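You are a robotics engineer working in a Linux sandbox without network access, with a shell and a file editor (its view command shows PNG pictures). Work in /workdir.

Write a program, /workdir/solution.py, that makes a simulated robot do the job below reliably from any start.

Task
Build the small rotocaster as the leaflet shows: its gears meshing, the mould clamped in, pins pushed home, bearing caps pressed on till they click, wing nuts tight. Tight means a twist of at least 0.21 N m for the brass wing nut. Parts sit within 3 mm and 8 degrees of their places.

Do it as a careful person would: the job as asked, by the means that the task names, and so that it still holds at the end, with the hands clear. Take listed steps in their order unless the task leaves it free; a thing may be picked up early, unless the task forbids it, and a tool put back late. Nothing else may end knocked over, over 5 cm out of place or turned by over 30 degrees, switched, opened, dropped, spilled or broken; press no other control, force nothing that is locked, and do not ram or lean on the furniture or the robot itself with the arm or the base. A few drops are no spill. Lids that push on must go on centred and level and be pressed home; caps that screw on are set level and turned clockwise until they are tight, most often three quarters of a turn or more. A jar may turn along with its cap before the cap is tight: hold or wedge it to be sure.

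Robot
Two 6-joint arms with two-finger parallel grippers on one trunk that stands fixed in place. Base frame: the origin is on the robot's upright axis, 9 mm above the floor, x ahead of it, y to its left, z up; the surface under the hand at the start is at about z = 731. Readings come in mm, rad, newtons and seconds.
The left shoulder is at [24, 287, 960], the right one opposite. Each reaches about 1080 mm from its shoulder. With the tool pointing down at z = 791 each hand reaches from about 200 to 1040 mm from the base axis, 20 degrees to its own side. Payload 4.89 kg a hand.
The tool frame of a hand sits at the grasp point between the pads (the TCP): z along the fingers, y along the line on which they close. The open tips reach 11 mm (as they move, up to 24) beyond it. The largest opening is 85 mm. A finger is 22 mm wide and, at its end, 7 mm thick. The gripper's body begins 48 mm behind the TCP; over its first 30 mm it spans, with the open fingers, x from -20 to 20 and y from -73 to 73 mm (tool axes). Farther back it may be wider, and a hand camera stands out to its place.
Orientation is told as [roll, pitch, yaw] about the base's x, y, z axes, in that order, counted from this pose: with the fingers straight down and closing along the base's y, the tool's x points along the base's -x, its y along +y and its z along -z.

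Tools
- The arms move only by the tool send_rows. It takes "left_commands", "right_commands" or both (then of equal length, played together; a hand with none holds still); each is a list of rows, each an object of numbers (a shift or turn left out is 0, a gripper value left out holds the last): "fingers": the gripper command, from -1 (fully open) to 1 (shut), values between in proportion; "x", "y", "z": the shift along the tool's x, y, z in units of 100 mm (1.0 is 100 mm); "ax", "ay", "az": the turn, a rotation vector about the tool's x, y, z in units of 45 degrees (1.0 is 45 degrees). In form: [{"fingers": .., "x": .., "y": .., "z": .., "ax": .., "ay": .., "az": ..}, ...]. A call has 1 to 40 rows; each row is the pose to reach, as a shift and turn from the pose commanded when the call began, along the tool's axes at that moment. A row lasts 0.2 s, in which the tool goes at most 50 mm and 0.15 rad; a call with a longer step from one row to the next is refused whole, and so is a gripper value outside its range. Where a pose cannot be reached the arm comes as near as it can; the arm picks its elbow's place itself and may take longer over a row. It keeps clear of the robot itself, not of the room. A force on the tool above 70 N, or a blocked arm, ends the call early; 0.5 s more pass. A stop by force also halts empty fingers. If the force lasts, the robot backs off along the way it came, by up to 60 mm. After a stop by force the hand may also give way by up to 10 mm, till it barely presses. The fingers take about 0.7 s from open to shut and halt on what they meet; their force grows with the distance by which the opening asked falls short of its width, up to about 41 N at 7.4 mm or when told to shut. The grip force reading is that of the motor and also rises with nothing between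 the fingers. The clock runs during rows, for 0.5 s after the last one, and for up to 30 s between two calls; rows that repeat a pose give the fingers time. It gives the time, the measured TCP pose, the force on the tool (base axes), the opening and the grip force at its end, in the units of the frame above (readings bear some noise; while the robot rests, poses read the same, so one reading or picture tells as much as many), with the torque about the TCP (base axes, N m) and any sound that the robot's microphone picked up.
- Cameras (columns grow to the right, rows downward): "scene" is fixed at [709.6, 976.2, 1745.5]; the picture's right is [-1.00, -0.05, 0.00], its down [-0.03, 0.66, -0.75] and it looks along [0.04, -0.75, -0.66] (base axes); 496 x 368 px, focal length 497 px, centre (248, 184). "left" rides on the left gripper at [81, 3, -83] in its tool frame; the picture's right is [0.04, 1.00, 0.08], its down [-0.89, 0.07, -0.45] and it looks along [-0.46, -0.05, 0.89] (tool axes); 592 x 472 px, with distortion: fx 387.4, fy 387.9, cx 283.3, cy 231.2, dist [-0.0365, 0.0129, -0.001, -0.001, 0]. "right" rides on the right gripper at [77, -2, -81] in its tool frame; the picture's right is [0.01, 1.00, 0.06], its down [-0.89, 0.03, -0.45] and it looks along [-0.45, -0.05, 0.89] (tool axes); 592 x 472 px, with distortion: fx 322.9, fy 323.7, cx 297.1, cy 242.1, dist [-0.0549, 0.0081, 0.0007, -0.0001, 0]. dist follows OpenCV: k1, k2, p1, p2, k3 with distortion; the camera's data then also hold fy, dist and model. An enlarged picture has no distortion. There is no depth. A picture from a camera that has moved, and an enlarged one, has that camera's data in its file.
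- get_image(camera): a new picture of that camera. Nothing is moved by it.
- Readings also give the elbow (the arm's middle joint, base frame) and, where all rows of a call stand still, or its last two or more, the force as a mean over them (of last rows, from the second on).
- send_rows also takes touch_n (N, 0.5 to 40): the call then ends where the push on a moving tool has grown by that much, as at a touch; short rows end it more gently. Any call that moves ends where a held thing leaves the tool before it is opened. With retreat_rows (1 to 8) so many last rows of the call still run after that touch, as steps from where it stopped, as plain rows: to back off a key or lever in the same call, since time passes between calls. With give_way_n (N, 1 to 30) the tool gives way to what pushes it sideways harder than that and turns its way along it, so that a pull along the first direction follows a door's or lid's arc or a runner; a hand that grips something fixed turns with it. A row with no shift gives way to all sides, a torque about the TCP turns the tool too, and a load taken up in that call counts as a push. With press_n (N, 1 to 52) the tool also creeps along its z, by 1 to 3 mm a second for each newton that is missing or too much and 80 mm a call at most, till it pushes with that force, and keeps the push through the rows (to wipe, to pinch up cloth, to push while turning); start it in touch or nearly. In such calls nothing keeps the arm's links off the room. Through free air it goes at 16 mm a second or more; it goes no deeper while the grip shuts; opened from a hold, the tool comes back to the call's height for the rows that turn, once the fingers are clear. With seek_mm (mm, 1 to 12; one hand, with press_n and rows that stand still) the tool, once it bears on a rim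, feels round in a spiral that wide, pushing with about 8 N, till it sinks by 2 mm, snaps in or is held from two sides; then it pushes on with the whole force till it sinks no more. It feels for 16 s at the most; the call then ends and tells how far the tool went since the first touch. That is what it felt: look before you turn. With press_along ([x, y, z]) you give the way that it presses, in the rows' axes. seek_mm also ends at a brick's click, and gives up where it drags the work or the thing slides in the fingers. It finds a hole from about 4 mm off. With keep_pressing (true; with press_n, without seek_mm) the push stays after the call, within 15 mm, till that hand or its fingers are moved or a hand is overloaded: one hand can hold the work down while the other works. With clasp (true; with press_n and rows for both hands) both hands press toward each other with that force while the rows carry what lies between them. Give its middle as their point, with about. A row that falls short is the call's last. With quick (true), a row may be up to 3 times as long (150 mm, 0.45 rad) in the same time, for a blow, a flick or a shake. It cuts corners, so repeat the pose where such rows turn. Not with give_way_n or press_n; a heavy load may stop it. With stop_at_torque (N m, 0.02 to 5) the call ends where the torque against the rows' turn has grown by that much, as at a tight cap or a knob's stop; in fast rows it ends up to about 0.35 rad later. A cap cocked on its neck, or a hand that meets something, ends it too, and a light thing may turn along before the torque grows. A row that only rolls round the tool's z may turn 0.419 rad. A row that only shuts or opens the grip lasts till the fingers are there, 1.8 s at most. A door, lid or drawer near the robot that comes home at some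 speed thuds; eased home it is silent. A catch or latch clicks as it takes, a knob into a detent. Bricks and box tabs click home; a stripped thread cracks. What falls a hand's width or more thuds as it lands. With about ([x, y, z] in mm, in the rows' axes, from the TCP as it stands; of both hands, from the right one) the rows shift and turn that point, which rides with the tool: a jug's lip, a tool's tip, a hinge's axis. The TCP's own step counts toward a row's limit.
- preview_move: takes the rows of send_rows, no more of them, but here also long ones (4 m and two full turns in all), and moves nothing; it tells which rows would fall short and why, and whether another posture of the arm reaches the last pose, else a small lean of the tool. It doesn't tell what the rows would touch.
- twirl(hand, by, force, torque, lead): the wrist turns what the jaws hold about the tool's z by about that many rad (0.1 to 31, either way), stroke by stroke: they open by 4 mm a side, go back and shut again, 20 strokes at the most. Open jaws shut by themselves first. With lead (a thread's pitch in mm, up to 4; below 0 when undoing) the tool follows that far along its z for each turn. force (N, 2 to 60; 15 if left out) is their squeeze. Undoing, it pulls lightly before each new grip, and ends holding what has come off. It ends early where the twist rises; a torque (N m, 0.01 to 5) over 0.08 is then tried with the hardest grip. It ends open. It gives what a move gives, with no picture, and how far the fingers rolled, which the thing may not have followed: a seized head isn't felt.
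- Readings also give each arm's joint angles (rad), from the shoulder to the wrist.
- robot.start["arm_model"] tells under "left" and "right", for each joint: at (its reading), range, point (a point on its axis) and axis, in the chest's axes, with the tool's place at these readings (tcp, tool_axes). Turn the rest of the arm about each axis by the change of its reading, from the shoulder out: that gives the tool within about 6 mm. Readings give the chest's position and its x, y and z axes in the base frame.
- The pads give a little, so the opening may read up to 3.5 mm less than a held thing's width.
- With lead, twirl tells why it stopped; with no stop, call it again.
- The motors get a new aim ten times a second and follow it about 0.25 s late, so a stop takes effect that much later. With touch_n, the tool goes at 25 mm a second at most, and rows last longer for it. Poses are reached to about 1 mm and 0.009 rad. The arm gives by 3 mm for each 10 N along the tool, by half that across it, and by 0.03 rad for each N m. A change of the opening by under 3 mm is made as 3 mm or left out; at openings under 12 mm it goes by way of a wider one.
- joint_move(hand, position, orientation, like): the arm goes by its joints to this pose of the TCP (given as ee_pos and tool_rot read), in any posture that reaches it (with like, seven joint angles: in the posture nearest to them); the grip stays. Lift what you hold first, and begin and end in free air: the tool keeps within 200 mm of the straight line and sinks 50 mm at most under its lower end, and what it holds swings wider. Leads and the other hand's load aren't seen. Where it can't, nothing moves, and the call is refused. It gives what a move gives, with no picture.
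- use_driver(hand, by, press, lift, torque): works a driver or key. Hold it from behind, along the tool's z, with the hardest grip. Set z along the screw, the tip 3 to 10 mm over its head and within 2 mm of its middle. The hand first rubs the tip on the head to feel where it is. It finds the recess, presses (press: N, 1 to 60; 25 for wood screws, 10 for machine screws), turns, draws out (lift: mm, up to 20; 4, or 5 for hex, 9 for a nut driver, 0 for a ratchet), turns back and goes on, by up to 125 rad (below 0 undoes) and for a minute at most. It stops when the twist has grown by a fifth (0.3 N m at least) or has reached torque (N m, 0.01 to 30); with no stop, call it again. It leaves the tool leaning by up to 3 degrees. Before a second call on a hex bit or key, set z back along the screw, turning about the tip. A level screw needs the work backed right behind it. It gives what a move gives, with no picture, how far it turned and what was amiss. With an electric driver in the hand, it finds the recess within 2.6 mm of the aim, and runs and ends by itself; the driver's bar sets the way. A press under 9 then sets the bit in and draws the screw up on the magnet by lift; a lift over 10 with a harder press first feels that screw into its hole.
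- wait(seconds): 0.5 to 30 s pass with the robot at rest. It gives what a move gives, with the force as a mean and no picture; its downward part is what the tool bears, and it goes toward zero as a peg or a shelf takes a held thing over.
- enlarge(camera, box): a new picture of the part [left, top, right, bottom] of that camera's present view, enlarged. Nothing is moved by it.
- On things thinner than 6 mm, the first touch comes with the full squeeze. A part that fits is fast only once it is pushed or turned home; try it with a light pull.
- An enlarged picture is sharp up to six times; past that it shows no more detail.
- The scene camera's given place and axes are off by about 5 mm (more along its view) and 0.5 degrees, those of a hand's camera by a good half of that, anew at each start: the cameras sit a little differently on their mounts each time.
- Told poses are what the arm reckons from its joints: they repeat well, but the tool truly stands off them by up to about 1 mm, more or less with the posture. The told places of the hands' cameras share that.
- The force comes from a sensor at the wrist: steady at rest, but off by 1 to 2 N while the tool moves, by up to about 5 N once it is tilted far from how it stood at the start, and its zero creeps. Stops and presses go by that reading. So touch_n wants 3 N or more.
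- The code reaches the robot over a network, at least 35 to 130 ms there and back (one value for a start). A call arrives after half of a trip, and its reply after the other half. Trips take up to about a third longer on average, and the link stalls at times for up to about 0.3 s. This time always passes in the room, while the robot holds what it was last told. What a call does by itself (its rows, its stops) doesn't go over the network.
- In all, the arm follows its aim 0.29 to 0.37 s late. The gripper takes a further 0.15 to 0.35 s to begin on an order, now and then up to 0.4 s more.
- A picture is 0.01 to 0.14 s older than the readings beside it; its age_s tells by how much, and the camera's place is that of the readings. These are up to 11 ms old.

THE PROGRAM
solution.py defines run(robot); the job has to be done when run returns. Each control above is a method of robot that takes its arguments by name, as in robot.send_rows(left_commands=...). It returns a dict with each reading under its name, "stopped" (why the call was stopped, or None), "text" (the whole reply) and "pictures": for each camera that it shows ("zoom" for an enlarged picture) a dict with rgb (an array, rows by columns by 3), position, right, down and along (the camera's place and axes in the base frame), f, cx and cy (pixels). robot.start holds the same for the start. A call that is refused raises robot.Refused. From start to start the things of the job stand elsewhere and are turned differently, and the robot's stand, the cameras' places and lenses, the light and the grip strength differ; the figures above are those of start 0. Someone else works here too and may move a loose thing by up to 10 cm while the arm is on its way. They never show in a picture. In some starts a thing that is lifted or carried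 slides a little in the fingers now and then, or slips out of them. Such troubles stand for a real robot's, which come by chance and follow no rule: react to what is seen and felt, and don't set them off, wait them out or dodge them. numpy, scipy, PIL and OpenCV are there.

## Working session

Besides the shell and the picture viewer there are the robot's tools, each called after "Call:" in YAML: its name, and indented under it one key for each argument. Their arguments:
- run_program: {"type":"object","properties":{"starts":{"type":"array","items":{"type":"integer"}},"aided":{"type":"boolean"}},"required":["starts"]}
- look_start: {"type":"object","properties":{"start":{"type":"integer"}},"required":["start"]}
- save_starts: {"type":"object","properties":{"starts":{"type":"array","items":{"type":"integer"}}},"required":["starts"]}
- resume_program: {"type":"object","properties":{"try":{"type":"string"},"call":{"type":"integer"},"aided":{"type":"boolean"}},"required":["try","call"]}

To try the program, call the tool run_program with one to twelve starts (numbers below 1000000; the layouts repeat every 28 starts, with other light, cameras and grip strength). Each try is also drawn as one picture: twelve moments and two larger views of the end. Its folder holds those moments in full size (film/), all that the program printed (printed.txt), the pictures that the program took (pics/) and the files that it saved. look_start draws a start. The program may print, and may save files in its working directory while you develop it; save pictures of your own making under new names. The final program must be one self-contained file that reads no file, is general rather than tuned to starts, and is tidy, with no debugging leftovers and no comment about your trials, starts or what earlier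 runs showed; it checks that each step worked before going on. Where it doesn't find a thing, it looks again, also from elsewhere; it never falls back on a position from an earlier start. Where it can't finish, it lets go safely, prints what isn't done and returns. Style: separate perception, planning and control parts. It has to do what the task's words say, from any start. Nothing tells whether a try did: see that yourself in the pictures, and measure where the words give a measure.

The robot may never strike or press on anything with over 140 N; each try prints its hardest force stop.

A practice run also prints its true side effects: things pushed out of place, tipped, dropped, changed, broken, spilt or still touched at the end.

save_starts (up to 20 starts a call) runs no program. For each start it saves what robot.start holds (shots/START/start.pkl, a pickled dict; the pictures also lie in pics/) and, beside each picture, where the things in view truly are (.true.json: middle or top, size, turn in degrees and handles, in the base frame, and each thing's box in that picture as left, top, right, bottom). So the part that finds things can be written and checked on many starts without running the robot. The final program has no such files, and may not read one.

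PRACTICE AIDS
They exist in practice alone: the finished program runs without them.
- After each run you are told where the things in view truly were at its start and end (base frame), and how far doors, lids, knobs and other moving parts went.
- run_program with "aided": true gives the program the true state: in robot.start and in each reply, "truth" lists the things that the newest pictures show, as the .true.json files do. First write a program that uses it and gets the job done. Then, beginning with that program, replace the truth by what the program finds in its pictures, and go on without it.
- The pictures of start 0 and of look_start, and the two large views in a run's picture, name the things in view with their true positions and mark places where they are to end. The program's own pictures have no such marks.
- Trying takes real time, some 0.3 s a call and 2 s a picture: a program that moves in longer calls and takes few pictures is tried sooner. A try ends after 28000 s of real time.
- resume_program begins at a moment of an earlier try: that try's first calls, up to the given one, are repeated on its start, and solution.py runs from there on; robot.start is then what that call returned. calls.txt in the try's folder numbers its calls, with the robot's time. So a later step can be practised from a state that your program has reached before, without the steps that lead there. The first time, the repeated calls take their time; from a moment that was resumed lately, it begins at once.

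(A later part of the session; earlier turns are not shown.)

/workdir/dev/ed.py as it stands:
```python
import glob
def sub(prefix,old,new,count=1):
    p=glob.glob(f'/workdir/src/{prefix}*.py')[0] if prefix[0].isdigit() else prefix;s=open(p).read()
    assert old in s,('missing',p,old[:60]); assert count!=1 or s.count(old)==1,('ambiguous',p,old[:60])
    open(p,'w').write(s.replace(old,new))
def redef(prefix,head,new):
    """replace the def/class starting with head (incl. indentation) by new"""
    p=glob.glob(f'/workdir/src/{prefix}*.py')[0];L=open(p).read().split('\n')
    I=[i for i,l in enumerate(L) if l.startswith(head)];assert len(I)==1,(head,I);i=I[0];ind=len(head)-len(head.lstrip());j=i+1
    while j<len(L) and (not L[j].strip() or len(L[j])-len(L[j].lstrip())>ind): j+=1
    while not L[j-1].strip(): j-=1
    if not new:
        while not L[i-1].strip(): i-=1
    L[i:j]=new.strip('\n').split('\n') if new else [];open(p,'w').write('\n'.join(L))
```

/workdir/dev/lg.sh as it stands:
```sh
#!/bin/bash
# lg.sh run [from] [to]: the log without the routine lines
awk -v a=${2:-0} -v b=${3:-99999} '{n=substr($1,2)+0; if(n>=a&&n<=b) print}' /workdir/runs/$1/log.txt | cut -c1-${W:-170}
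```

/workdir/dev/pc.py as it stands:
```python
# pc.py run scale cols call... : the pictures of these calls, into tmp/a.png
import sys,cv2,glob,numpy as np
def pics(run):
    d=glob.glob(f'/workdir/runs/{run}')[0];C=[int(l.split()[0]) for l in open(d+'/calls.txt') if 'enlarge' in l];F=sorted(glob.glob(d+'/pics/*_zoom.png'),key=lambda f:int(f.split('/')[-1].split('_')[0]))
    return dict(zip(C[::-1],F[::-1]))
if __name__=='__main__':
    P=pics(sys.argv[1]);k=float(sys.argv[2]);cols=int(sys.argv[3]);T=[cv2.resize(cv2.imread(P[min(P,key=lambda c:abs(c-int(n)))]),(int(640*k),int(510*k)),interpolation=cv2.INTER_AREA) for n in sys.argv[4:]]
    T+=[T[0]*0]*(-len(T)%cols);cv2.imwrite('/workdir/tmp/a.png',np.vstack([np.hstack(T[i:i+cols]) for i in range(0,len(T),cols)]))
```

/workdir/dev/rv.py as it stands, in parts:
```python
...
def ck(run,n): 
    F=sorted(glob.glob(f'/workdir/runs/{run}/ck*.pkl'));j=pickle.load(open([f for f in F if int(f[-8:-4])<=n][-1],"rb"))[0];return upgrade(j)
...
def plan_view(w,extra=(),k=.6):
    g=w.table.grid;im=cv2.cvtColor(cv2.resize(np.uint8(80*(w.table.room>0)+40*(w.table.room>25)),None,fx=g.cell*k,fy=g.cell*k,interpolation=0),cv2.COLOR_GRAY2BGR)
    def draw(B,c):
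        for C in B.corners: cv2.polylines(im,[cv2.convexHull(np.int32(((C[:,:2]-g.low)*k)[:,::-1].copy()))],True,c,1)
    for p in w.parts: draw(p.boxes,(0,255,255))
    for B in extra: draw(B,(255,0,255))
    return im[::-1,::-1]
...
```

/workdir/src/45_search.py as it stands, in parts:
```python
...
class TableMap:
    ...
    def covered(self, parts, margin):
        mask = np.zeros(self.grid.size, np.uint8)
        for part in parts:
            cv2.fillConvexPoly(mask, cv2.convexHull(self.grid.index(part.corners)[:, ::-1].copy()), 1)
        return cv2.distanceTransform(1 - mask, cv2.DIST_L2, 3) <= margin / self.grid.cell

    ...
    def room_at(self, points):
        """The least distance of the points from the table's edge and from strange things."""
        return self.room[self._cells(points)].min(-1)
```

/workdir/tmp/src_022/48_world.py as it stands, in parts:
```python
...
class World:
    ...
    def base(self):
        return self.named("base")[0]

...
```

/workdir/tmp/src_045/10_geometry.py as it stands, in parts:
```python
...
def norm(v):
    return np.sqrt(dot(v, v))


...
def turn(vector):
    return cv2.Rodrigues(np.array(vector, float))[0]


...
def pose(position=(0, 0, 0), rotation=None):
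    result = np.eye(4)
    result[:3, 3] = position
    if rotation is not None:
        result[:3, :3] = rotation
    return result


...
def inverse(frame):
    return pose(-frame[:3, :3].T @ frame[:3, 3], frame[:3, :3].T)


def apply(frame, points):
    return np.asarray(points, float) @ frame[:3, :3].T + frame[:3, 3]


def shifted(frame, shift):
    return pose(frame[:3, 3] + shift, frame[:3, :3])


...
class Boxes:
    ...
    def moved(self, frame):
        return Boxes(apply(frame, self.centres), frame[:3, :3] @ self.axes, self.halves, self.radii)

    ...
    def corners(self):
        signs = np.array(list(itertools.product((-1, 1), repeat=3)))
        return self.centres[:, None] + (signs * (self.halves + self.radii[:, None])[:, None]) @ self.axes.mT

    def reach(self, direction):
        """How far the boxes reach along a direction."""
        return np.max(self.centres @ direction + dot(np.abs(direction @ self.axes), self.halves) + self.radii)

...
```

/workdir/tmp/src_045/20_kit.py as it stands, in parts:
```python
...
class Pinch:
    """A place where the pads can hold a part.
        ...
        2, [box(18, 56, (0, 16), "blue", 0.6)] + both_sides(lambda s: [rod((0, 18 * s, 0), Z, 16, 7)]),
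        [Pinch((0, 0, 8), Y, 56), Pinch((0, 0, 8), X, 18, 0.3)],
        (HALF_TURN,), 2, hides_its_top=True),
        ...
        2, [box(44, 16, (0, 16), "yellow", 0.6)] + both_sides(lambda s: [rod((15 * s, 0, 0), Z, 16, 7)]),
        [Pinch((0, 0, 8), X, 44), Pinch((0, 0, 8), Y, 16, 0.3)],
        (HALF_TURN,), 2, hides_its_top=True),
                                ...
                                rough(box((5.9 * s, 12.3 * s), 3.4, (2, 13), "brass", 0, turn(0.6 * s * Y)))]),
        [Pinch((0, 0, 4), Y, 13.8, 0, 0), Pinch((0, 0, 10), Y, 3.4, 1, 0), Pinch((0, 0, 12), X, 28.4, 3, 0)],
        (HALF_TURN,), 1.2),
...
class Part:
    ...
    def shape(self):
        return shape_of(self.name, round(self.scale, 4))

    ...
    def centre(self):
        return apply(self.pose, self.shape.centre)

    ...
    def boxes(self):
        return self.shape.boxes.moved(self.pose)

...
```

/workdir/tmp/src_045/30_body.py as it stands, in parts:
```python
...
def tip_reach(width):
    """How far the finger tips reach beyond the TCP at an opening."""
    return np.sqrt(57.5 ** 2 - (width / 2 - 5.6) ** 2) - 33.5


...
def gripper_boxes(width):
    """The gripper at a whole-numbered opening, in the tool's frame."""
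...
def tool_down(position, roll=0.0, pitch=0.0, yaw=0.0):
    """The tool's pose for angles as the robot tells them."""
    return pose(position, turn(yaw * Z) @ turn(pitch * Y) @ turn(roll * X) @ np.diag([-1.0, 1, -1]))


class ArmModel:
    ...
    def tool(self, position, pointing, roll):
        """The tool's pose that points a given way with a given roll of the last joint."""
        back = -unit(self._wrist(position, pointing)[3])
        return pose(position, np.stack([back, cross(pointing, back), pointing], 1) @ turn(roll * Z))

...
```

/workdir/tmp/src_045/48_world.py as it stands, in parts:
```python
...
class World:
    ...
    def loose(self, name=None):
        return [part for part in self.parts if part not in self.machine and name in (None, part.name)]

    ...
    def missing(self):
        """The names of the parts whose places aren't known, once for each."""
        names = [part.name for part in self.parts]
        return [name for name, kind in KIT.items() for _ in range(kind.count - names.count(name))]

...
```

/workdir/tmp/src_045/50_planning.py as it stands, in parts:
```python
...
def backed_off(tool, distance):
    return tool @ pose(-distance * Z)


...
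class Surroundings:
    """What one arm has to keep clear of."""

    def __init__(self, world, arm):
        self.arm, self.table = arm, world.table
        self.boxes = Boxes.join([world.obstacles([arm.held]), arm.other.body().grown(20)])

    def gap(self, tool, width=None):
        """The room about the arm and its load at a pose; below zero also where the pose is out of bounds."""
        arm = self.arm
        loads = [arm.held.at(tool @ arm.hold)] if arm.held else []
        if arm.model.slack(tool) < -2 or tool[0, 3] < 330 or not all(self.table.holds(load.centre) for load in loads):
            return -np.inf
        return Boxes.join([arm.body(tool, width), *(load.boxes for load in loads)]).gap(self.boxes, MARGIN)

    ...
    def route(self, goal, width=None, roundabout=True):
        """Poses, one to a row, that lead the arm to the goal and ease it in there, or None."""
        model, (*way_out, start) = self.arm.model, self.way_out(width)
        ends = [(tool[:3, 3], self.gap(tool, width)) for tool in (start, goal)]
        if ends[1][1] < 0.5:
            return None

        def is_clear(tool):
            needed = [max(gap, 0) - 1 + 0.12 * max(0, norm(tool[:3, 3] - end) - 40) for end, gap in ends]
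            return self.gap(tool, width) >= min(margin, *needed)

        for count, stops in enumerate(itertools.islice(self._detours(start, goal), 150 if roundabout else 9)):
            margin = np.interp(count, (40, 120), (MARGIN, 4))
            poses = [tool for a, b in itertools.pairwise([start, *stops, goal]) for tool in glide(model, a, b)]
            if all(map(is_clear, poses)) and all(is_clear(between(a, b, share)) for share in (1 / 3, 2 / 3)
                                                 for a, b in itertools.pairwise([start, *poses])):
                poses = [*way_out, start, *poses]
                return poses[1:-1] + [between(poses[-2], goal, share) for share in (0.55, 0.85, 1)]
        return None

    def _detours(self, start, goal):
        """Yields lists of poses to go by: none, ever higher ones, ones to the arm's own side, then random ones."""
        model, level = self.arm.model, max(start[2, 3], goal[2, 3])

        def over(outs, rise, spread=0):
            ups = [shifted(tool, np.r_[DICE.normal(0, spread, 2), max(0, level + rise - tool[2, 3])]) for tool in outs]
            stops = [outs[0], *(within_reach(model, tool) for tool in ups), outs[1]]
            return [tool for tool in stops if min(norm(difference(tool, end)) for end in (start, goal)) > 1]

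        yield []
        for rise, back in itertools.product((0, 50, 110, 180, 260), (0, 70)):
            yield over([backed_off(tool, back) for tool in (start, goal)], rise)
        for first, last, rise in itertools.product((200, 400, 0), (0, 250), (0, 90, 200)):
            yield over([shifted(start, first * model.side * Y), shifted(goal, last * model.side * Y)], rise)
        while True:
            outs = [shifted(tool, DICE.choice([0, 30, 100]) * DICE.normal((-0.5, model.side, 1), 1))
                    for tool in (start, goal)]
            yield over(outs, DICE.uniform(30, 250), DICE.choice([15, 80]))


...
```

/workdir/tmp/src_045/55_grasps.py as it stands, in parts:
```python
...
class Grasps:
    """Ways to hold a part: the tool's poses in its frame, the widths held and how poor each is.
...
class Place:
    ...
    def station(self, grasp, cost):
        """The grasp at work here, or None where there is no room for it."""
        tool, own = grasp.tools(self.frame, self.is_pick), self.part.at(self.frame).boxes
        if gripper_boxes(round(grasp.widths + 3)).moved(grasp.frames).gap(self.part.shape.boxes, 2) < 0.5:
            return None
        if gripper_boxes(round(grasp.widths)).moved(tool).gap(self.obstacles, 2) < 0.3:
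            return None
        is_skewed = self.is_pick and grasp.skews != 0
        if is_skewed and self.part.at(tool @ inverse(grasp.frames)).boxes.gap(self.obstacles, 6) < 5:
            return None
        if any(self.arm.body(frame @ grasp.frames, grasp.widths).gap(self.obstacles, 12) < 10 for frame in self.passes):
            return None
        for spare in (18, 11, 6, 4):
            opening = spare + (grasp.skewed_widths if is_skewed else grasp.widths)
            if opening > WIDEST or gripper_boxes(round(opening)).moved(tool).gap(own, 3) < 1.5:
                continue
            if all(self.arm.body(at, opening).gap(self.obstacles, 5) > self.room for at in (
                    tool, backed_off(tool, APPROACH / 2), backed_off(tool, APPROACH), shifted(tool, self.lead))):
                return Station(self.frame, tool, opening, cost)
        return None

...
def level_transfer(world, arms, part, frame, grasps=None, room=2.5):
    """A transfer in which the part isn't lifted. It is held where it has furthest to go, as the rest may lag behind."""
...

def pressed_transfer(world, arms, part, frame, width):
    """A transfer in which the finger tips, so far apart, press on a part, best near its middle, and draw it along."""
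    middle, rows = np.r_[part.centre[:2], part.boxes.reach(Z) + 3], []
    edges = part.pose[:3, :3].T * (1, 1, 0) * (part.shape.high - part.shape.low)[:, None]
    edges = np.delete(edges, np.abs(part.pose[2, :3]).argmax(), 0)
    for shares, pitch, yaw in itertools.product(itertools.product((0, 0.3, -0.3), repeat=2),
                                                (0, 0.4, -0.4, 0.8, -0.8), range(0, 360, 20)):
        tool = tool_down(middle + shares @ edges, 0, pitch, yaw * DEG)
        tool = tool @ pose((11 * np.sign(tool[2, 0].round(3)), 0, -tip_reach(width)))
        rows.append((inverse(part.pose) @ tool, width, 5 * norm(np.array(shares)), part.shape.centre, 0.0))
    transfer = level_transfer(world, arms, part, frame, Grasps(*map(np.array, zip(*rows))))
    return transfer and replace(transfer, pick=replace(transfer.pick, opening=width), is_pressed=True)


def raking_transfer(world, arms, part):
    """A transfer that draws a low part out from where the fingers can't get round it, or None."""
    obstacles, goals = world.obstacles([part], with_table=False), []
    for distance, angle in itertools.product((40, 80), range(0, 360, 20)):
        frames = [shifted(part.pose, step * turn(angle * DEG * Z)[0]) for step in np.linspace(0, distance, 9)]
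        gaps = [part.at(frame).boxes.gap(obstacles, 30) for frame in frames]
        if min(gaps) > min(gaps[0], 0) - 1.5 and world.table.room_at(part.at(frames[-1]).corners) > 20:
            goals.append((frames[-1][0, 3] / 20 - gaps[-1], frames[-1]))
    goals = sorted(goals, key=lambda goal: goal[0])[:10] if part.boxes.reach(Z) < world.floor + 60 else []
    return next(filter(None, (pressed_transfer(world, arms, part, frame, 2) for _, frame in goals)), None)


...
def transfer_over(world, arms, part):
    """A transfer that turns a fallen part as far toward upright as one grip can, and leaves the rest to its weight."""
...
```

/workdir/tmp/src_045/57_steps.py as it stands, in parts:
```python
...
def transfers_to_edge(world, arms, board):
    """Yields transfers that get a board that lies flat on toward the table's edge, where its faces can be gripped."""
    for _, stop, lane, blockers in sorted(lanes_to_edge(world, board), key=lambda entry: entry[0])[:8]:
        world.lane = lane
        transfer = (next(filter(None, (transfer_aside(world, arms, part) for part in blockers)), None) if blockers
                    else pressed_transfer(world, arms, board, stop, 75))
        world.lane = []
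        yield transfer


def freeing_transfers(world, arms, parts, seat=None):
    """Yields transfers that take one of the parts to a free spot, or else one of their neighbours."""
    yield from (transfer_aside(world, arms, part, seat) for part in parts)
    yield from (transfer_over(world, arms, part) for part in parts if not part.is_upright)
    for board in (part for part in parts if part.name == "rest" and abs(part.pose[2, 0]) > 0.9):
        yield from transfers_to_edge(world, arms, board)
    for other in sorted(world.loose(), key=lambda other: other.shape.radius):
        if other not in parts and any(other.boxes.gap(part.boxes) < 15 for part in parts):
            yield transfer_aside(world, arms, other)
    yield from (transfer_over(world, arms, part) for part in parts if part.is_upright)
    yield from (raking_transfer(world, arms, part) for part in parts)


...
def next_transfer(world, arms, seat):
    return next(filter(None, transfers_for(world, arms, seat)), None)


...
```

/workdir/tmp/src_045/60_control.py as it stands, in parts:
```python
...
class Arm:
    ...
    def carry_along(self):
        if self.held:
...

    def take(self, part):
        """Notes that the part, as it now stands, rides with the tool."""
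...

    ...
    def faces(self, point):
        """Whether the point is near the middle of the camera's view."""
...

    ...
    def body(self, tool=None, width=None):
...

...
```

View /workdir/tmp/a.png

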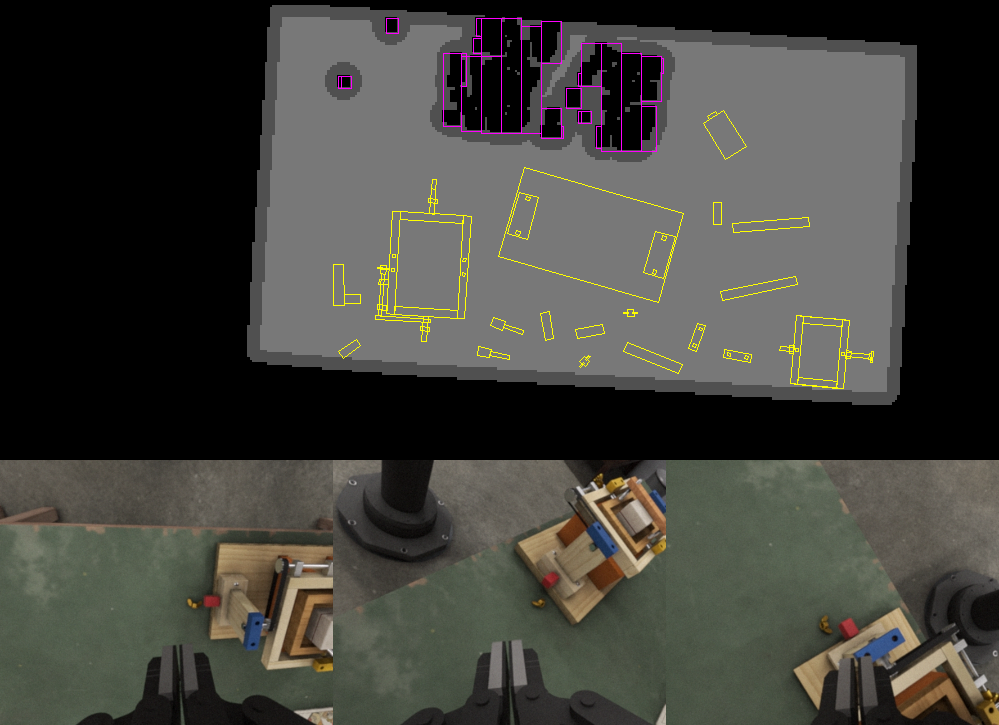

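```bash
cd /workdir/dev && export OMP_NUM_THREADS=1 OPENBLAS_NUM_THREADS=1 && cat > t2.py <<'E'
from rv import *
j=ck('045_start172',855);w=j.world
p=w.loose('wing nut')[0];t=raking_transfer(w,j.arms,p);F=w.floor*Z
print(t.arm.hand,t.cost,t.grasp.costs);print(t.pick.tool[:3,:3].T);tip=apply(t.pick.tool,tip_reach(2)*Z)
print('tip',tip-F,'to',apply(t.put.tool,tip_reach(2)*Z)-F,'centre',p.centre-F);print(p.pose[:3,:3].T)
P=apply(p.pose,p.shape.faces[0]);print('top',P[P[:,2].argmax()]-F)
C=gripper_boxes(2).moved(t.pick.tool).corners.reshape(-1,3);print(C[np.argsort(C[:,2])[:4]]-F)
E
python3 t2.py; sed -n 858,866p ../runs/045_start172/calls.txt; grep -h "wiped" ../runs/045_start169/log.txt;  W=130 ./lg.sh 045_start169 1010 2235 | grep -E "wiped|grip|stray wing nut 0.[3-9]" | cut -c1-90
```

```text
right 2.1782806264894643 1.5
[[-0.87 -0.32 -0.39]
 [-0.34  0.94 -0.  ]
 [ 0.37  0.13 -0.92]]
tip [ 708.59 -331.56   22.78] to [ 633.41 -358.92   22.78] centre [ 701.77 -326.75    5.75]
[[-0.31 -0.95  0.  ]
 [-0.54  0.18  0.82]
 [-0.78  0.25 -0.57]]
top [ 703.45 -326.35   14.94]
[[ 696.16 -327.04   18.5 ]
 [ 698.72 -334.09   18.5 ]
 [ 699.41 -335.97   18.5 ]
 [ 701.97 -343.02   18.5 ]]
858 1601.8 s send_rows
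859 1608.8 s send_rows
860 1608.9 s enlarge
861 1610.0 s send_rows
862 1612.1 s send_rows
863 1614.0 s send_rows
864 1616.9 s send_rows
865 1618.5 s send_rows
866 1618.5 s enlarge
[1032] wiped [  0.09   0.71 -21.9    0.    -0.     0.  ] [-0.6 -1.4 -1.7]
[1781] wiped [  0.17  -0.39 -12.1   -0.    -0.    -0.  ] [-1.8 -2.6  1. ]
[1802] wiped [ -0.21   0.41 -23.7   -0.    -0.     0.01] [-2.  -2.1  0.2]
[2001] wiped [ -0.04   0.22 -30.4    0.    -0.    -0.  ] [ 0.  -1.   0.6]
[2024] wiped [  0.33  -0.63 -26.8   -0.    -0.     0.01] [-0.1 -0.4  0.3]
[2061] wiped [  0.54  -0.58 -25.8   -0.    -0.    -0.  ] [-0.2 -0.4  0.7]
[2084] wiped [  0.34  -0.16 -29.1   -0.     0.     0.  ] [ 0.1 -1.7  0.4]
[1024] stray wing nut 0.72 1.91 [679.28  52.04  24.42] [ 0.13  0.91 -0.39] True
[1032] wiped [  0.09   0.71 -21.9    0.    -0.     0.  ] [-0.6 -1.4 -1.7]
[1074] stray wing nut 0.36 1.39 [1053.68  -99.24   26.41] [-0.02  0.84  0.55] True
[1112] stray wing nut 0.49 1.54 [1058.59  -96.35   26.41] [-0.05  0.75  0.66] True
[1130] stray wing nut 0.4 1.52 [1067.17 -121.24   54.35] [-0.54  0.83 -0.15] True
[1158] stray wing nut 0.32 1.9 [1056.26 -100.4    24.9 ] [0.22 0.72 0.66] True
[1196] stray wing nut 0.31 1.85 [1055.7  -122.03   20.06] [ 0.52 -0.66  0.54] True
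[1236] stray wing nut 0.31 1.85 [1056.59  -95.94   25.75] [-0.24 -0.69  0.68] True
[1248] stray wing nut 0.32 1.72 [1055.47 -103.32   25.04] [ 0.47 -0.76  0.46] True
[1262] stray wing nut 0.37 1.67 [1059.6   -97.65   31.03] [-0.28  0.49  0.83] True
[1276] stray wing nut 0.39 1.88 [1059.21 -122.89   40.64] [ 0.87 -0.27  0.41] True
[1302] stray wing nut 0.3 1.5 [1050.12  -99.77   33.83] [ 0.31 -0.81  0.5 ] True
[1314] stray wing nut 0.33 1.6 [630.69 -78.25 122.63] [ 0.48  0.17 -0.86] False
[1366] stray wing nut 0.36 1.42 [1058.97  -92.97   23.04] [-0.19  0.44  0.88] True
[1420] stray wing nut 0.31 1.52 [1051.66 -121.22   25.87] [-0.    0.74 -0.67] True
[1484] stray wing nut 0.33 1.72 [1070.45 -120.98   53.71] [ 0.05 -0.69 -0.72] True
[1536] stray wing nut 0.37 1.63 [1052.31 -104.28   30.03] [ 0.1  -0.52  0.85] True
[1549] stray wing nut 0.45 0.5 [801.25 437.63   7.49] [-0.92  0.2  -0.35] False
[1564] stray wing nut 0.34 1.67 [1056.03 -115.54   22.95] [-0.11  0.54 -0.83] True
[1590] stray wing nut 0.35 1.53 [1054.95 -104.92   26.11] [ 0.52  0.78 -0.33] True
[1628] stray wing nut 0.33 1.69 [1060.69 -127.87   44.16] [-0.66  0.68  0.32] True
[1722] stray wing nut 0.31 1.87 [1057.74  -99.17   29.24] [ 0.17 -0.51  0.84] True
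[1736] stray wing nut 0.37 1.51 [1055.18 -123.03   20.46] [0.62 0.55 0.57] True
[1761] stray wing nut 0.73 1.72 [678.53  55.79  25.05] [-0.32  0.95  0.02] True
[1775] stray wing nut 0.77 1.52 [678.49  55.7   25.03] [ 0.31 -0.95 -0.02] True
[1781] wiped [  0.17  -0.39 -12.1   -0.    -0.    -0.  ] [-1.8 -2.6  1. ]
[1796] stray wing nut 0.83 1.75 [670.58  67.59  25.87] [0.01 0.02 1.  ] True
[1802] wiped [ -0.21   0.41 -23.7   -0.    -0.     0.01] [-2.  -2.1  0.2]
[1842] stray wing nut 0.3 1.61 [1053.49  -99.32   27.21] [ 0.36 -0.72  0.6 ] True
[1919] stray wing nut 0.44 0.38 [802.9  435.22   8.05] [-0.26  0.92  0.29] False
[1945] stray wing nut 0.45 0.46 [803.29 436.71  11.35] [-0.24 -0.97  0.01] False
[1959] stray wing nut 0.76 2.0 [670.61  67.11  26.31] [0. 0. 1.] True
[1967] grip pin right 0.17 1.05 1.5 17.86
[2001] wiped [ -0.04   0.22 -30.4    0.    -0.    -0.  ] [ 0.  -1.   0.6]
[2017] stray wing nut 0.7 2.03 [671.26  72.86  26.05] [ 0.02 -0.    1.  ] True
[2024] wiped [  0.33  -0.63 -26.8   -0.    -0.     0.01] [-0.1 -0.4  0.3]
[2052] stray wing nut 0.8 2.04 [671.04  72.49  25.92] [0. 0. 1.] True
[2061] wiped [  0.54  -0.58 -25.8   -0.    -0.    -0.  ] [-0.2 -0.4  0.7]
[2077] stray wing nut 0.81 2.02 [671.35  72.71  26.2 ] [-0. -0.  1.] True
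[2084] wiped [  0.34  -0.16 -29.1   -0.     0.     0.  ] [ 0.1 -1.7  0.4]
[2129] stray wing nut 0.31 1.99 [1050.97 -122.15   26.12] [ 0.08 -0.52 -0.85] True
[2141] stray wing nut 0.31 1.56 [629.81 -74.41 131.1 ] [-0.39  0.92  0.11] False
[2154] stray wing nut 0.78 2.0 [670.97  71.65  25.99] [-0.   -0.02  1.  ] True
[2162] grip wing nut right -3.2 3.64 4.17 39.6
[2179] stray wing nut 0.78 1.87 [670.97  72.15  25.88] [-0.   -0.01  1.  ] True
[2184] grip wing nut left -3.2 4.69 4.17 39.89
[2201] stray wing nut 0.38 1.72 [631.12 -65.35 127.46] [-0.23  0.75 -0.62] False
[2214] stray wing nut 0.82 2.01 [670.84  71.86  26.14] [0. 0. 1.] True
[2221] grip wing nut left -0.18 3.2 3.17 40.22
```

```bash
cd /workdir/dev && export OMP_NUM_THREADS=1 OPENBLAS_NUM_THREADS=1 && cat > /tmp/e1.py <<'E'
from ed import *
redef('55','def pressed_transfer','''
def pressed_transfer(world, arms, part, frame, points, width, room):
    """A transfer in which the finger tips, so far apart, bear down on one of some points and take a part along."""
    rows = []
    for point, pitch, yaw in itertools.product(points, (0, 0.4, -0.4, 0.8, -0.8), range(0, 360, 20)):
        tool = tool_down(point + 3 * Z, 0, pitch, yaw * DEG)
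        tool = tool @ pose((11 * np.sign(tool[2, 0].round(3)), 0, -tip_reach(width)))
        cost = 3.5 * norm(point - np.mean(points, 0)) / part.shape.radius
        rows.append((inverse(part.pose) @ tool, width, cost, part.shape.centre, 0.0))
    transfer = level_transfer(world, arms, part, frame, Grasps(*map(np.array, zip(*rows))), room)
    return transfer and replace(transfer, pick=replace(transfer.pick, opening=width), is_pressed=True)
''')
redef('55','def raking_transfer','''
def raking_transfers(world, arms, part):
    """Yields transfers that push or draw a low part out from where the fingers can't get round it.

    There is some chance in their order, so that a new try goes another way.
    """
    obstacles, options = world.obstacles([part], with_table=False), []
    top, bottom = (np.r_[part.centre[:2], side * part.boxes.reach(side * Z)] for side in SIDES)
    for distance, angle in itertools.product((40, 80, 150), range(0, 360, 15)):
        ahead, aside, _ = turn(angle * DEG * Z) @ world.base.pose[:3, :3].T
        frames = [shifted(part.pose, step * ahead) for step in range(0, distance + 1, 10)]
        gaps = [part.at(frame).boxes.gap(obstacles, 30) for frame in frames]
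        if (min(gaps) > min(gaps[0], 0) - 1.5 and top[2] < world.floor + 60
                and world.table.room_at(part.at(frames[-1]).corners) > 35):
            behind = bottom - (part.boxes.reach(-ahead) + bottom @ ahead + 14) * ahead
            cost = frames[-1][0, 3] / 20 + distance / 10 - gaps[-1]
            options += [(DICE.normal(cost + extra, 3), frames[-1], [point + mm * aside for mm in (0, 6, -6)])
                        for point, extra in ((behind, 0), (top, 5))]
    for _, frame, points in sorted(options, key=lambda option: option[0])[:60]:
        yield pressed_transfer(world, arms, part, frame, points, 2, room=1)
''')
sub('55','''        if any(self.arm.body(frame @ grasp.frames, grasp.widths).gap(self.obstacles, 12) < 10 for frame in self.passes):
''','''        if any(self.arm.body(frame @ grasp.frames, grasp.widths).gap(self.obstacles, 12) < 4 * self.room
               for frame in self.passes):
''')
sub('57','''    yield from (raking_transfer(world, arms, part) for part in parts)
''','''    for part in parts:
        yield from raking_transfers(world, arms, part)
''')
sub('57','''    for _, stop, lane, blockers in sorted(lanes_to_edge''','''    top = np.r_[board.centre[:2], board.boxes.reach(Z)]
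    edges = (board.pose[:3, :3] * (board.shape.high - board.shape.low)).T[1:] * (1, 1, 0)
    points = [top + shares @ edges for shares in itertools.product((0, 0.3, -0.3), repeat=2)]
    for _, stop, lane, blockers in sorted(lanes_to_edge''')
sub('57','pressed_transfer(world, arms, board, stop, 75))','pressed_transfer(world, arms, board, stop, points, 75, room=2.5))')
sub('20','''[Pinch((0, 0, 4), Y, 13.8, 0, 0), Pinch((0, 0, 10), Y, 3.4, 1, 0), Pinch((0, 0, 12), X, 28.4, 3, 0)],''',
'''[Pinch((0, 0, 4), Y, 13.8, 0, 0), Pinch((10, 0, 11), Y, 3.4, 1.5, 2), Pinch((0, 0, 12), X, 28.4, 3, 0),
         Pinch((0, 5, 3.5), Z, 7, 4, 2)],''')
sub('20','''Pinch((0, 0, 8), X, 18, 0.3)]''','''Pinch((0, 0, 8), X, 18, 0.3), Pinch((0, 0, 8), Z, 16, 2)]''')
sub('20','''Pinch((0, 0, 8), Y, 16, 0.3)]''','''Pinch((0, 0, 8), Y, 16, 0.3), Pinch((0, 0, 8), Z, 16, 2)]''')
E
PYTHONPATH=. python3 /tmp/e1.py; cat > t2.py <<'E'
from rv import *
for run,n in (('045_start172',855),('045_start169',1781),('045_start169',1990),('045_start169',2165),('042_start159',217),('042_start159',814)):
    j=ck(run,n+1);w=j.world;F=w.floor*Z
    for a in j.arms: a.whim*=0
    p=min(w.loose('wing nut')+[q for q in w.lost if q.name=='wing nut'][:1],key=lambda p:norm(p.centre-w.base.centre))
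    if p not in w.parts: w.parts.append(p)
    print(run,n,p.centre-F,p.pose[2,:3],apply(inverse(w.base.pose),p.centre))
    t=transfer_over(w,j.arms,p);print('  over',t and (t.grasp.widths,t.cost,t.pick.tool[:3,2]))
    for k in range(3):
        t0=time.time();t=next(filter(None,raking_transfers(w,j.arms,p)),None)
        print('  rake',t and (apply(t.pick.tool,tip_reach(2)*Z)-p.centre,t.put.tool[:3,3]-t.pick.tool[:3,3],t.pick.tool[:3,2]),round(time.time()-t0,1))
E
python3 t2.py
```

```text
045_start172 855 [ 701.77 -326.75    5.75] [ 0.    0.82 -0.57] [-200.44  -20.39    6.43]
  over None
  rake (array([16.28, 14.73,  5.35]), array([-30.46, -25.93,  -0.06]), array([-0.67,  0.25, -0.7 ])) 0.2
  rake (array([30.96, 14.43,  1.75]), array([-72.26, -34.33,  -0.16]), array([ 0.19,  0.34, -0.92])) 0.1
  rake (array([16.28, 14.73,  5.35]), array([-30.46, -25.93,  -0.06]), array([-0.67,  0.25, -0.7 ])) 0.3
045_start169 1781 [664.59 134.48  25.03] [ 0.31 -0.95 -0.02] [202.24  75.55  25.  ]
  over (np.float64(6.5821000000000005), np.float64(5.734336338074791), array([-0.24, -0.19, -0.95]))
  rake (array([ 34.32, -12.56,  -0.86]), array([-37.55,  13.77,   0.  ]), array([ 0.37, -0.13, -0.92])) 0.1
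  rake (array([28.03, -2.52, -5.15]), array([-39.84,   3.58,   0.  ]), array([-0., -0., -1.])) 0.1
  rake (array([28.03, -2.52, -5.15]), array([-39.84,   3.58,   0.  ]), array([-0., -0., -1.])) 0.1
045_start169 1990 [670.27  75.95  26.31] [0. 0. 1.] [138.7   66.26  26.29]
  over (np.float64(3.19702), np.float64(6.849068572094255), array([ 0.79,  0.36, -0.5 ]))
  rake (array([ 7.76, -6.51, 14.38]), array([-32.69,  73.02,  -0.  ]), array([ 0.3 , -0.25, -0.92])) 0.2
  rake (array([ 7.76, -6.51, 14.38]), array([-12.67,  78.99,  -0.  ]), array([ 0.3 , -0.25, -0.92])) 0.8
  rake (array([ 7.76, -6.51, 14.38]), array([ 8.2 , 79.58, -0.  ]), array([ 0.3 , -0.25, -0.92])) 0.7
045_start169 2165 [669.33  72.18  25.99] [0.   0.02 1.  ] [134.4   66.18  25.98]
  over (np.float64(3.19702), np.float64(3.5604245506080066), array([ 0.49, -0.09, -0.87]))
  rake (array([ 1.79, -5.9 , 14.37]), array([ 8.13, 79.59, -0.  ]), array([ 0.3 , -0.25, -0.92])) 0.8
  rake (array([ 1.79, -5.9 , 14.37]), array([ 8.13, 79.59, -0.  ]), array([ 0.3 , -0.25, -0.92])) 0.7
  rake (array([ 1.79, -5.9 , 14.37]), array([ 8.13, 79.59, -0.  ]), array([ 0.3 , -0.25, -0.92])) 0.8
042_start159 217 [634.07   4.78   7.32] [-0.   -0.02  1.  ] [-103.19  101.07    7.45]
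  over None
  rake None 0.1
  rake None 0.1
  rake None 0.1
042_start159 814 [634.07   4.78   7.32] [-0.   -0.02  1.  ] [-104.85   98.44    7.27]
  over None
  rake None 0.1
  rake None 0.1
  rake None 0.1
```

```bash
cd /workdir/dev && export OMP_NUM_THREADS=1 OPENBLAS_NUM_THREADS=1 && cat > /tmp/e1.py <<'E'
from ed import *
sub('55','''        if (min(gaps) > min(gaps[0], 0) - 1.5 and top[2] < world.floor + 60
                and world.table.room_at(part.at(frames[-1]).corners) > 35):
''','''        rim = world.table.room_at(part.at(frames[-1]).corners)
        if min(gaps) > min(gaps[0], 0) - 1.5 and top[2] < world.floor + 60 and rim > 20:
''')
sub('55','''cost = frames[-1][0, 3] / 20 + distance / 10 - gaps[-1]''','''cost = frames[-1][0, 3] / 20 + distance / 10 - gaps[-1] + 1000 / rim''')
E
PYTHONPATH=. python3 /tmp/e1.py; python3 t2.py | sed 's/array//g' | grep -v over;  W=130 ./lg.sh 045_start171 196 262 | grep -vE "review|measure" | cut -c1-110;  python3 pc.py 045_start171 .5 4 199 236 237 239 241 243 250 381
```

```text
045_start172 855 [ 701.77 -326.75    5.75] [ 0.    0.82 -0.57] [-200.44  -20.39    6.43]
  rake (([16.28, 14.73,  5.35]), ([-30.46, -25.93,  -0.06]), ([-0.67,  0.25, -0.7 ])) 0.5
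  rake (([-1.78,  6.03, 17.04]), ([ -3.2 , -39.87,   0.01]), ([-0.3 ,  0.25, -0.92])) 0.8
  rake (([16.28, 14.73,  5.35]), ([-30.46, -25.93,  -0.06]), ([-0.67,  0.25, -0.7 ])) 0.5
045_start169 1781 [664.59 134.48  25.03] [ 0.31 -0.95 -0.02] [202.24  75.55  25.  ]
  rake (([ 0.  , -0.  , 11.34]), ([72.59, 33.63, -0.  ]), ([-0., -0., -1.])) 0.1
  rake (([-23.99, -11.12,  -5.15]), ([36.29, 16.82, -0.  ]), ([-0., -0., -1.])) 0.1
  rake (([-16.39, -23.29,  -5.15]), ([46.04, 65.42, -0.  ]), ([-0., -0., -1.])) 0.1
045_start169 1990 [670.27  75.95  26.31] [0. 0. 1.] [138.7   66.26  26.29]
  rake (([ 7.76, -6.51, 14.38]), ([ 8.2 , 79.58, -0.  ]), ([ 0.3 , -0.25, -0.92])) 0.4
  rake (([ 7.76, -6.51, 14.38]), ([-12.67,  78.99,  -0.  ]), ([ 0.3 , -0.25, -0.92])) 0.8
  rake (([ 2.16, -4.37, 14.38]), ([28.52, 74.74, -0.  ]), ([ 0.3 , -0.25, -0.92])) 0.7
045_start169 2165 [669.33  72.18  25.99] [0.   0.02 1.  ] [134.4   66.18  25.98]
  rake (([ 1.79, -5.9 , 14.37]), ([ 8.13, 79.59, -0.  ]), ([ 0.3 , -0.25, -0.92])) 0.3
  rake (([ 1.79, -5.9 , 14.37]), ([ 8.13, 79.59, -0.  ]), ([ 0.3 , -0.25, -0.92])) 0.6
  rake (([-3.85, -7.84, 14.37]), ([28.46, 74.77, -0.  ]), ([ 0.07, -0.38, -0.92])) 0.5
042_start159 217 [634.07   4.78   7.32] [-0.   -0.02  1.  ] [-103.19  101.07    7.45]
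  rake (([-15.5 ,  -3.  ,  14.81]), ([ -11.68, -149.54,    0.02]), ([-0.37, -0.13, -0.92])) 0.1
  rake (([-15.5 ,  -3.  ,  14.81]), ([ -11.68, -149.54,    0.02]), ([-0.37, -0.13, -0.92])) 0.2
  rake (([-15.5 ,  -3.  ,  14.81]), ([ -11.68, -149.54,    0.02]), ([-0.37, -0.13, -0.92])) 0.2
042_start159 814 [634.07   4.78   7.32] [-0.   -0.02  1.  ] [-104.85   98.44    7.27]
  rake (([ 1.68,  0.48, 18.45]), ([ -12.09, -149.51,   -0.  ]), ([ 0.72, -0.  , -0.7 ])) 0.2
  rake (([ 1.68,  0.48, 18.45]), ([ -12.09, -149.51,   -0.  ]), ([ 0.72, -0.  , -0.7 ])) 0.2
  rake (([ 1.68,  0.48, 18.45]), ([ -12.09, -149.51,   -0.  ]), ([ 0.72, -0.  , -0.7 ])) 0.2
[199] line up [20.08  0.48 -8.04] [ -0.18 -13.24   0.77]
[205] line up [18.5   0.47  0.58] [ 0.09 -8.57 -0.2 ]
[212] line up [ 0.52  0.19 -0.94] [-0.16  0.2  -1.39]
[215] in [ 0.01 -0.85 30.13]
[219] line up [-1.6   0.43 -1.03] [0.3  0.34 0.43]
[226] line up [0.19 0.17 0.31] [ 0.04 -0.12 -0.24]
[227] in [ 0.11 -0.69 30.13]
[228] stopped in row 5 (right hand): it sank and bears again, or is held from two sides; the com 
[228] seek right joints allow a turn about the tool's z of: [2.967, -2.967] the right tool went since the firs
[230] in [ 0.61 -0.29 -0.07]
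[235] seated upright [-0.09  0.04  0.18] [0.2  0.   0.72]
[235] == built 2 t 393 real 512
[237] gone rest 0.02 0.61
[237] gone long cap 0.07 0.54
[237] gone wing nut 0.0 0.51
[237] machine 0.82 790 [-0.35 -0.02 -0.   -0.   -0.   -0.  ]
[244] machine 0.86 886 [ 0.69  0.06  0.    0.   -0.   -0.  ]
[244] gone rest 0.03 1.5
[244] spot wing nut 0.38 1.61 [ 749.78 -583.07  768.9 ]
[250] stray wing nut 0.14 1.82 [ 747.92 -581.58   18.05] [ 0.   -0.98 -0.17] True
[256] machine 0.79 262 [-0.76 -0.32 -0.    0.   -0.    0.01]
[256] spot rest 0.83 1.92 [ 835.76 -451.55  768.39]
[262] stray rest 0.79 1.81 [ 835.44 -451.83   19.27] [-0.99  0.15  0.01] True
```

View /workdir/tmp/a.png

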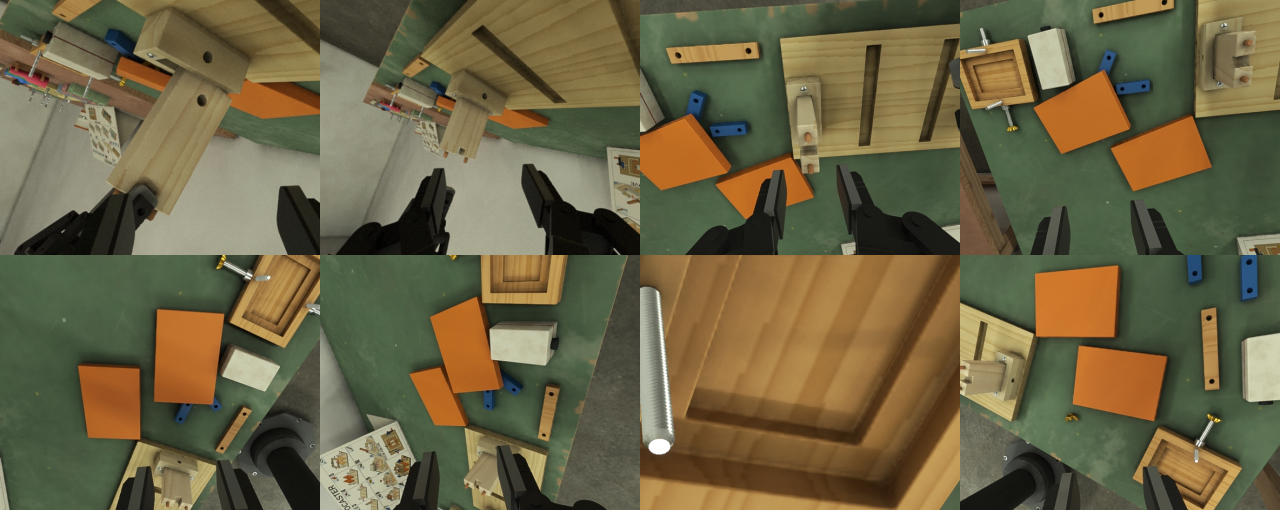

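```bash
cd /workdir/dev && export OMP_NUM_THREADS=1 OPENBLAS_NUM_THREADS=1 && W=130 ./lg.sh 045_start171 180 206 | cut -c1-110; sed -n 186,197p ../runs/045_start171/calls.txt | tr '\n' ';'; cat > t2.py <<'E'
from rv import *
j=ck('045_start171',190);w=j.world;F=w.floor*Z
t=next_transfer(w,j.arms,SEATS[1]);a=t.arm;p=t.part
print(p.name,p.centre-F,t.pick.tool[:3,:3].T,t.grasp.widths,t.grasp.costs,t.seat and t.seat.name)
R=w.loose('rest')
r=Surroundings(w,a).route(backed_off(t.pick.tool,APPROACH),t.pick.opening)
print([round(min(a.body(x,t.pick.opening).gap(q.boxes,99) for q in R)) for x in r+[t.pick.tool]])
a.tool=t.pick.tool;a.take(p);a.tool=a.aim=shifted(t.pick.tool,30*Z);a.width=t.grasp.widths;a.carry_along()
r=Surroundings(w,a).route(shifted(t.put.tool,54*Z),roundabout=False) or Surroundings(w,a).route(shifted(t.put.tool,54*Z))
for x in [a.aim]+r: print((x[:3,3]-F).round(),[round(p.at(x@a.hold).boxes.gap(q.boxes,99)) for q in R],end='; ')
E
python3 t2.py; python3 pc.py 045_start171 .6 3 187 189 198
```

```text
[180] measure 84 u81 b87
[180] seated upright [ 0.15 -0.19 -0.04] [ 0.07 -0.06 -0.58]
[180] == built 1 t 318 real 438
[182] review outer frame 0.81 0.62 1.55
[182] review pin 0.71 1.78 1.45
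[182] review pin 0.53 0.52 2.28
[182] machine 0.89 902 [-0.16 -0.21 -0.01  0.   -0.    0.  ]
[184] confirm upright 0.79
[187] grip upright right -0.1 2.24 0.2 30.08
[188] drawn [-0.5  -0.14  1.12] False
[192] measure 87 u52 b86
[192] line up [16.16  0.13 14.19] [ 0.17 -4.26 -1.12]
[199] measure 89 u85 b94
[199] line up [20.08  0.48 -8.04] [ -0.18 -13.24   0.77]
[205] measure 91 u84 b92
[205] line up [18.5   0.47  0.58] [ 0.09 -8.57 -0.2 ]
186 326.7 s send_rows;187 328.4 s send_rows;188 330.3 s send_rows;189 334.4 s send_rows;190 337.2 s send_rows;191 337.2 s enlarge;192 337.3 s enlarge;193 340.5 s send_rows;194 342.0 s send_rows;195 343.5 s send_rows;196 345.0 s send_rows;197 346.5 s send_rows;upright [1061.71 -405.98   60.06] [[-0.69 -0.52 -0.5 ]
 [-0.6   0.8   0.  ]
 [ 0.4   0.3  -0.87]] 17.3034 0.2 upright
[99, 99, 99, 99, 99, 76, 53, 51, 47, 47, 47, 60, 83, 68, 60, 56, 40]
[1057. -410.  131.] [99, 86]; [1043. -420.  161.] [99, 72]; [1029. -431.  192.] [99, 69]; [1029. -431.  224.] [99, 69]; [ 995. -410.  225.] [69, 32]; [ 961. -388.  226.] [34, 21]; [ 927. -367.  227.] [22, 21]; [ 893. -346.  229.] [23, 22]; [ 859. -324.  230.] [41, 46]; [ 825. -303.  231.] [63, 81]; [ 791. -282.  232.] [93, 99]; [ 757. -260.  233.] [99, 99]; [ 723. -239.  234.] [99, 99]; [ 723. -239.  234.] [99, 99]; [ 740. -239.  204.] [99, 99]; [ 750. -239.  187.] [99, 99]; [ 755. -239.  178.] [99, 99]; [ 758. -239.  174.] [99, 99]; 
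```

View /workdir/tmp/a.png

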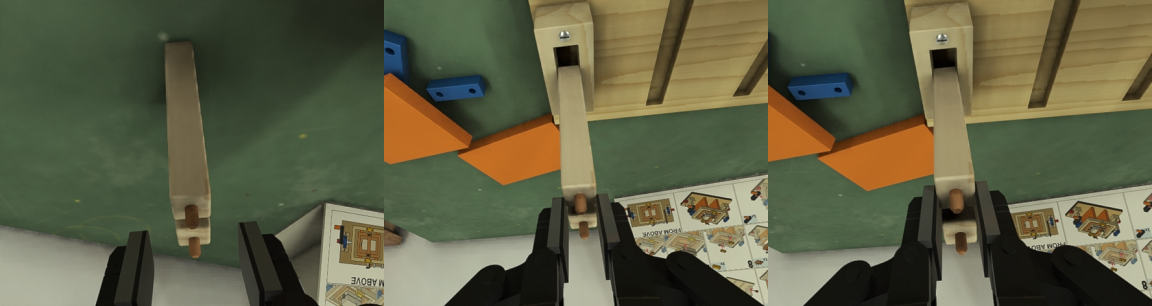

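```bash
cd /workdir/dev && export OMP_NUM_THREADS=1 OPENBLAS_NUM_THREADS=1 && cat > /tmp/e1.py <<'E'
from ed import *
sub('50','''    """What one arm has to keep clear of."""
''','''    """What one arm has to keep clear of. A load gets more room, as it may slide in the fingers."""
''')
sub('50','''        self.arm, self.table = arm, world.table
''','''        self.arm, self.table, self.margin = arm, world.table, MARGIN * (2 if arm.held else 1)
''')
sub('50','''.gap(self.boxes, MARGIN)''','''.gap(self.boxes, self.margin)''')
sub('50','''150 if roundabout else 9''','''150 if roundabout else 11''')
sub('50','''np.interp(count, (40, 120), (MARGIN, 4))''','''np.interp(count, (30, 60, 130), (self.margin, MARGIN, 4))''')
sub('50','''(0, 50, 110, 180, 260)''','''(0, 35, 70, 115, 180, 260)''')
E
PYTHONPATH=. python3 /tmp/e1.py; W=200 ./lg.sh 045_start171 900 1150 | grep -E "wiped|stopped|stray rest|gone|grip|SETB|==" | cut -c1-110 | head -32; cat > t2.py <<'E'
from rv import *
for n in (470,500,530,1100):
    j=ck('045_start171',n);w=j.world;F=w.floor*Z
    seat=[s for s in SEATS if s not in w.built][0]
    t=next_transfer(w,j.arms,seat);print(n,seat.name,t.part.name,t.is_pressed,t.part.centre-F,apply(t.put.frame,t.part.shape.centre)-F,t.pick.tool[:3,2],w.missing())
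im=np.hstack([plan_view(ck('045_start171',n).world,k=.5)[100:430,350:950] for n in (470,1100)]);P=pics('045_start171')
cv2.imwrite('/workdir/tmp/a.png',np.vstack([im,np.hstack([cv2.resize(cv2.imread(P[n]),(400,320)) for n in (1104,1106,1108)])]))
E
python3 t2.py
```

```text
[900] stray rest 0.8 1.47 [ 928.67 -320.3     7.87] [ 1.    0.01 -0.  ] True
[905] grip long cap right -0.13 1.19 1.17 0.62
[912] == built 3 t 1717 real 1637
[920] wiped [ 0.03  0.21 -0.1   0.   -0.    0.  ] [-0.7  1.9  9. ]
[921] stopped in row 3 (right hand): the held thing left the tool; the commanded pose is now the 
[921] == built 3 t 1730 real 1647 rest
[935] stray rest 0.81 1.44 [ 957.54 -345.62    7.85] [ 1.    0.   -0.01] True
[941] grip pin right -0.1 1.99 1.17 9.69
[981] == built 4 t 1844 real 1737
[988] grip long cap right -0.13 0.86 0.83 0.49
[991] stopped in row 7 (right hand): the held thing left the tool; the commanded pose is now the 
[991] SETBACK the long cap has slipped out of the fingers
[991] == built 4 t 1865 real 1751
[1012] wiped [ 0.78 -0.09 -0.1   0.   -0.   -0.  ] [-0.9  2.   6.7]
[1013] stopped in row 3 (right hand): the held thing left the tool; the commanded pose is now the 
[1013] == built 4 t 1905 real 1785 rest
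[1027] stray rest 0.88 1.47 [ 850.49 -515.77    7.99] [ 1.   -0.    0.01] True
[1035] grip pin right -0.1 0.9 0.5 13.54
[1048] == built 4 t 1966 real 1836
[1057] wiped [ 0.46  1.02 -0.1   0.01 -0.    0.  ] [-0.5  1.8  7.1]
[1058] stopped in row 3 (right hand): the held thing left the tool; the commanded pose is now the 
[1058] == built 4 t 1989 real 1850 rest
[1072] stray rest 0.82 1.44 [ 963.28 -384.45    7.99] [ 1.    0.   -0.01] True
[1078] wiped [ 0.45  0.28  0.3   0.   -0.01  0.  ] [0.8 1.1 8. ]
[1079] == built 4 t 2032 real 1885 rest
[1093] stray rest 0.78 1.48 [ 820.86 -540.17    8.22] [-1.   -0.   -0.01] True
[1099] wiped [ 0.36 -0.75 -0.2   0.   -0.01  0.  ] [ 3.  -0.1  8. ]
[1100] stopped in row 3 (right hand): the held thing left the tool; the commanded pose is now the 
[1100] == built 4 t 2076 real 1918 rest
[1114] stray rest 0.81 1.44 [ 920.91 -384.91    8.11] [ 1.   -0.    0.01] True
[1120] wiped [ 1.43  0.65  0.1   0.   -0.01  0.  ] [1.6 0.8 9.6]
[1121] stopped in row 3 (right hand): the held thing left the tool; the commanded pose is now the 
470 pin long cap False [ 685.14 -350.16    7.69] [ 885.   -550.      7.69] [-0. -0. -1.] []
500 pin long cap False [ 886.61 -549.35    7.69] [ 685.   -350.      7.69] [ 0.  0. -1.] []
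530 pin long cap False [ 885.69 -549.3     7.69] [ 685.   -350.      7.69] [ 0.  0. -1.] []
1100 rest wing nut False [ 734.77 -379.39    5.02] [ 810.   -350.     10.49] [ 0.2   0.52 -0.83] ['rest']
```

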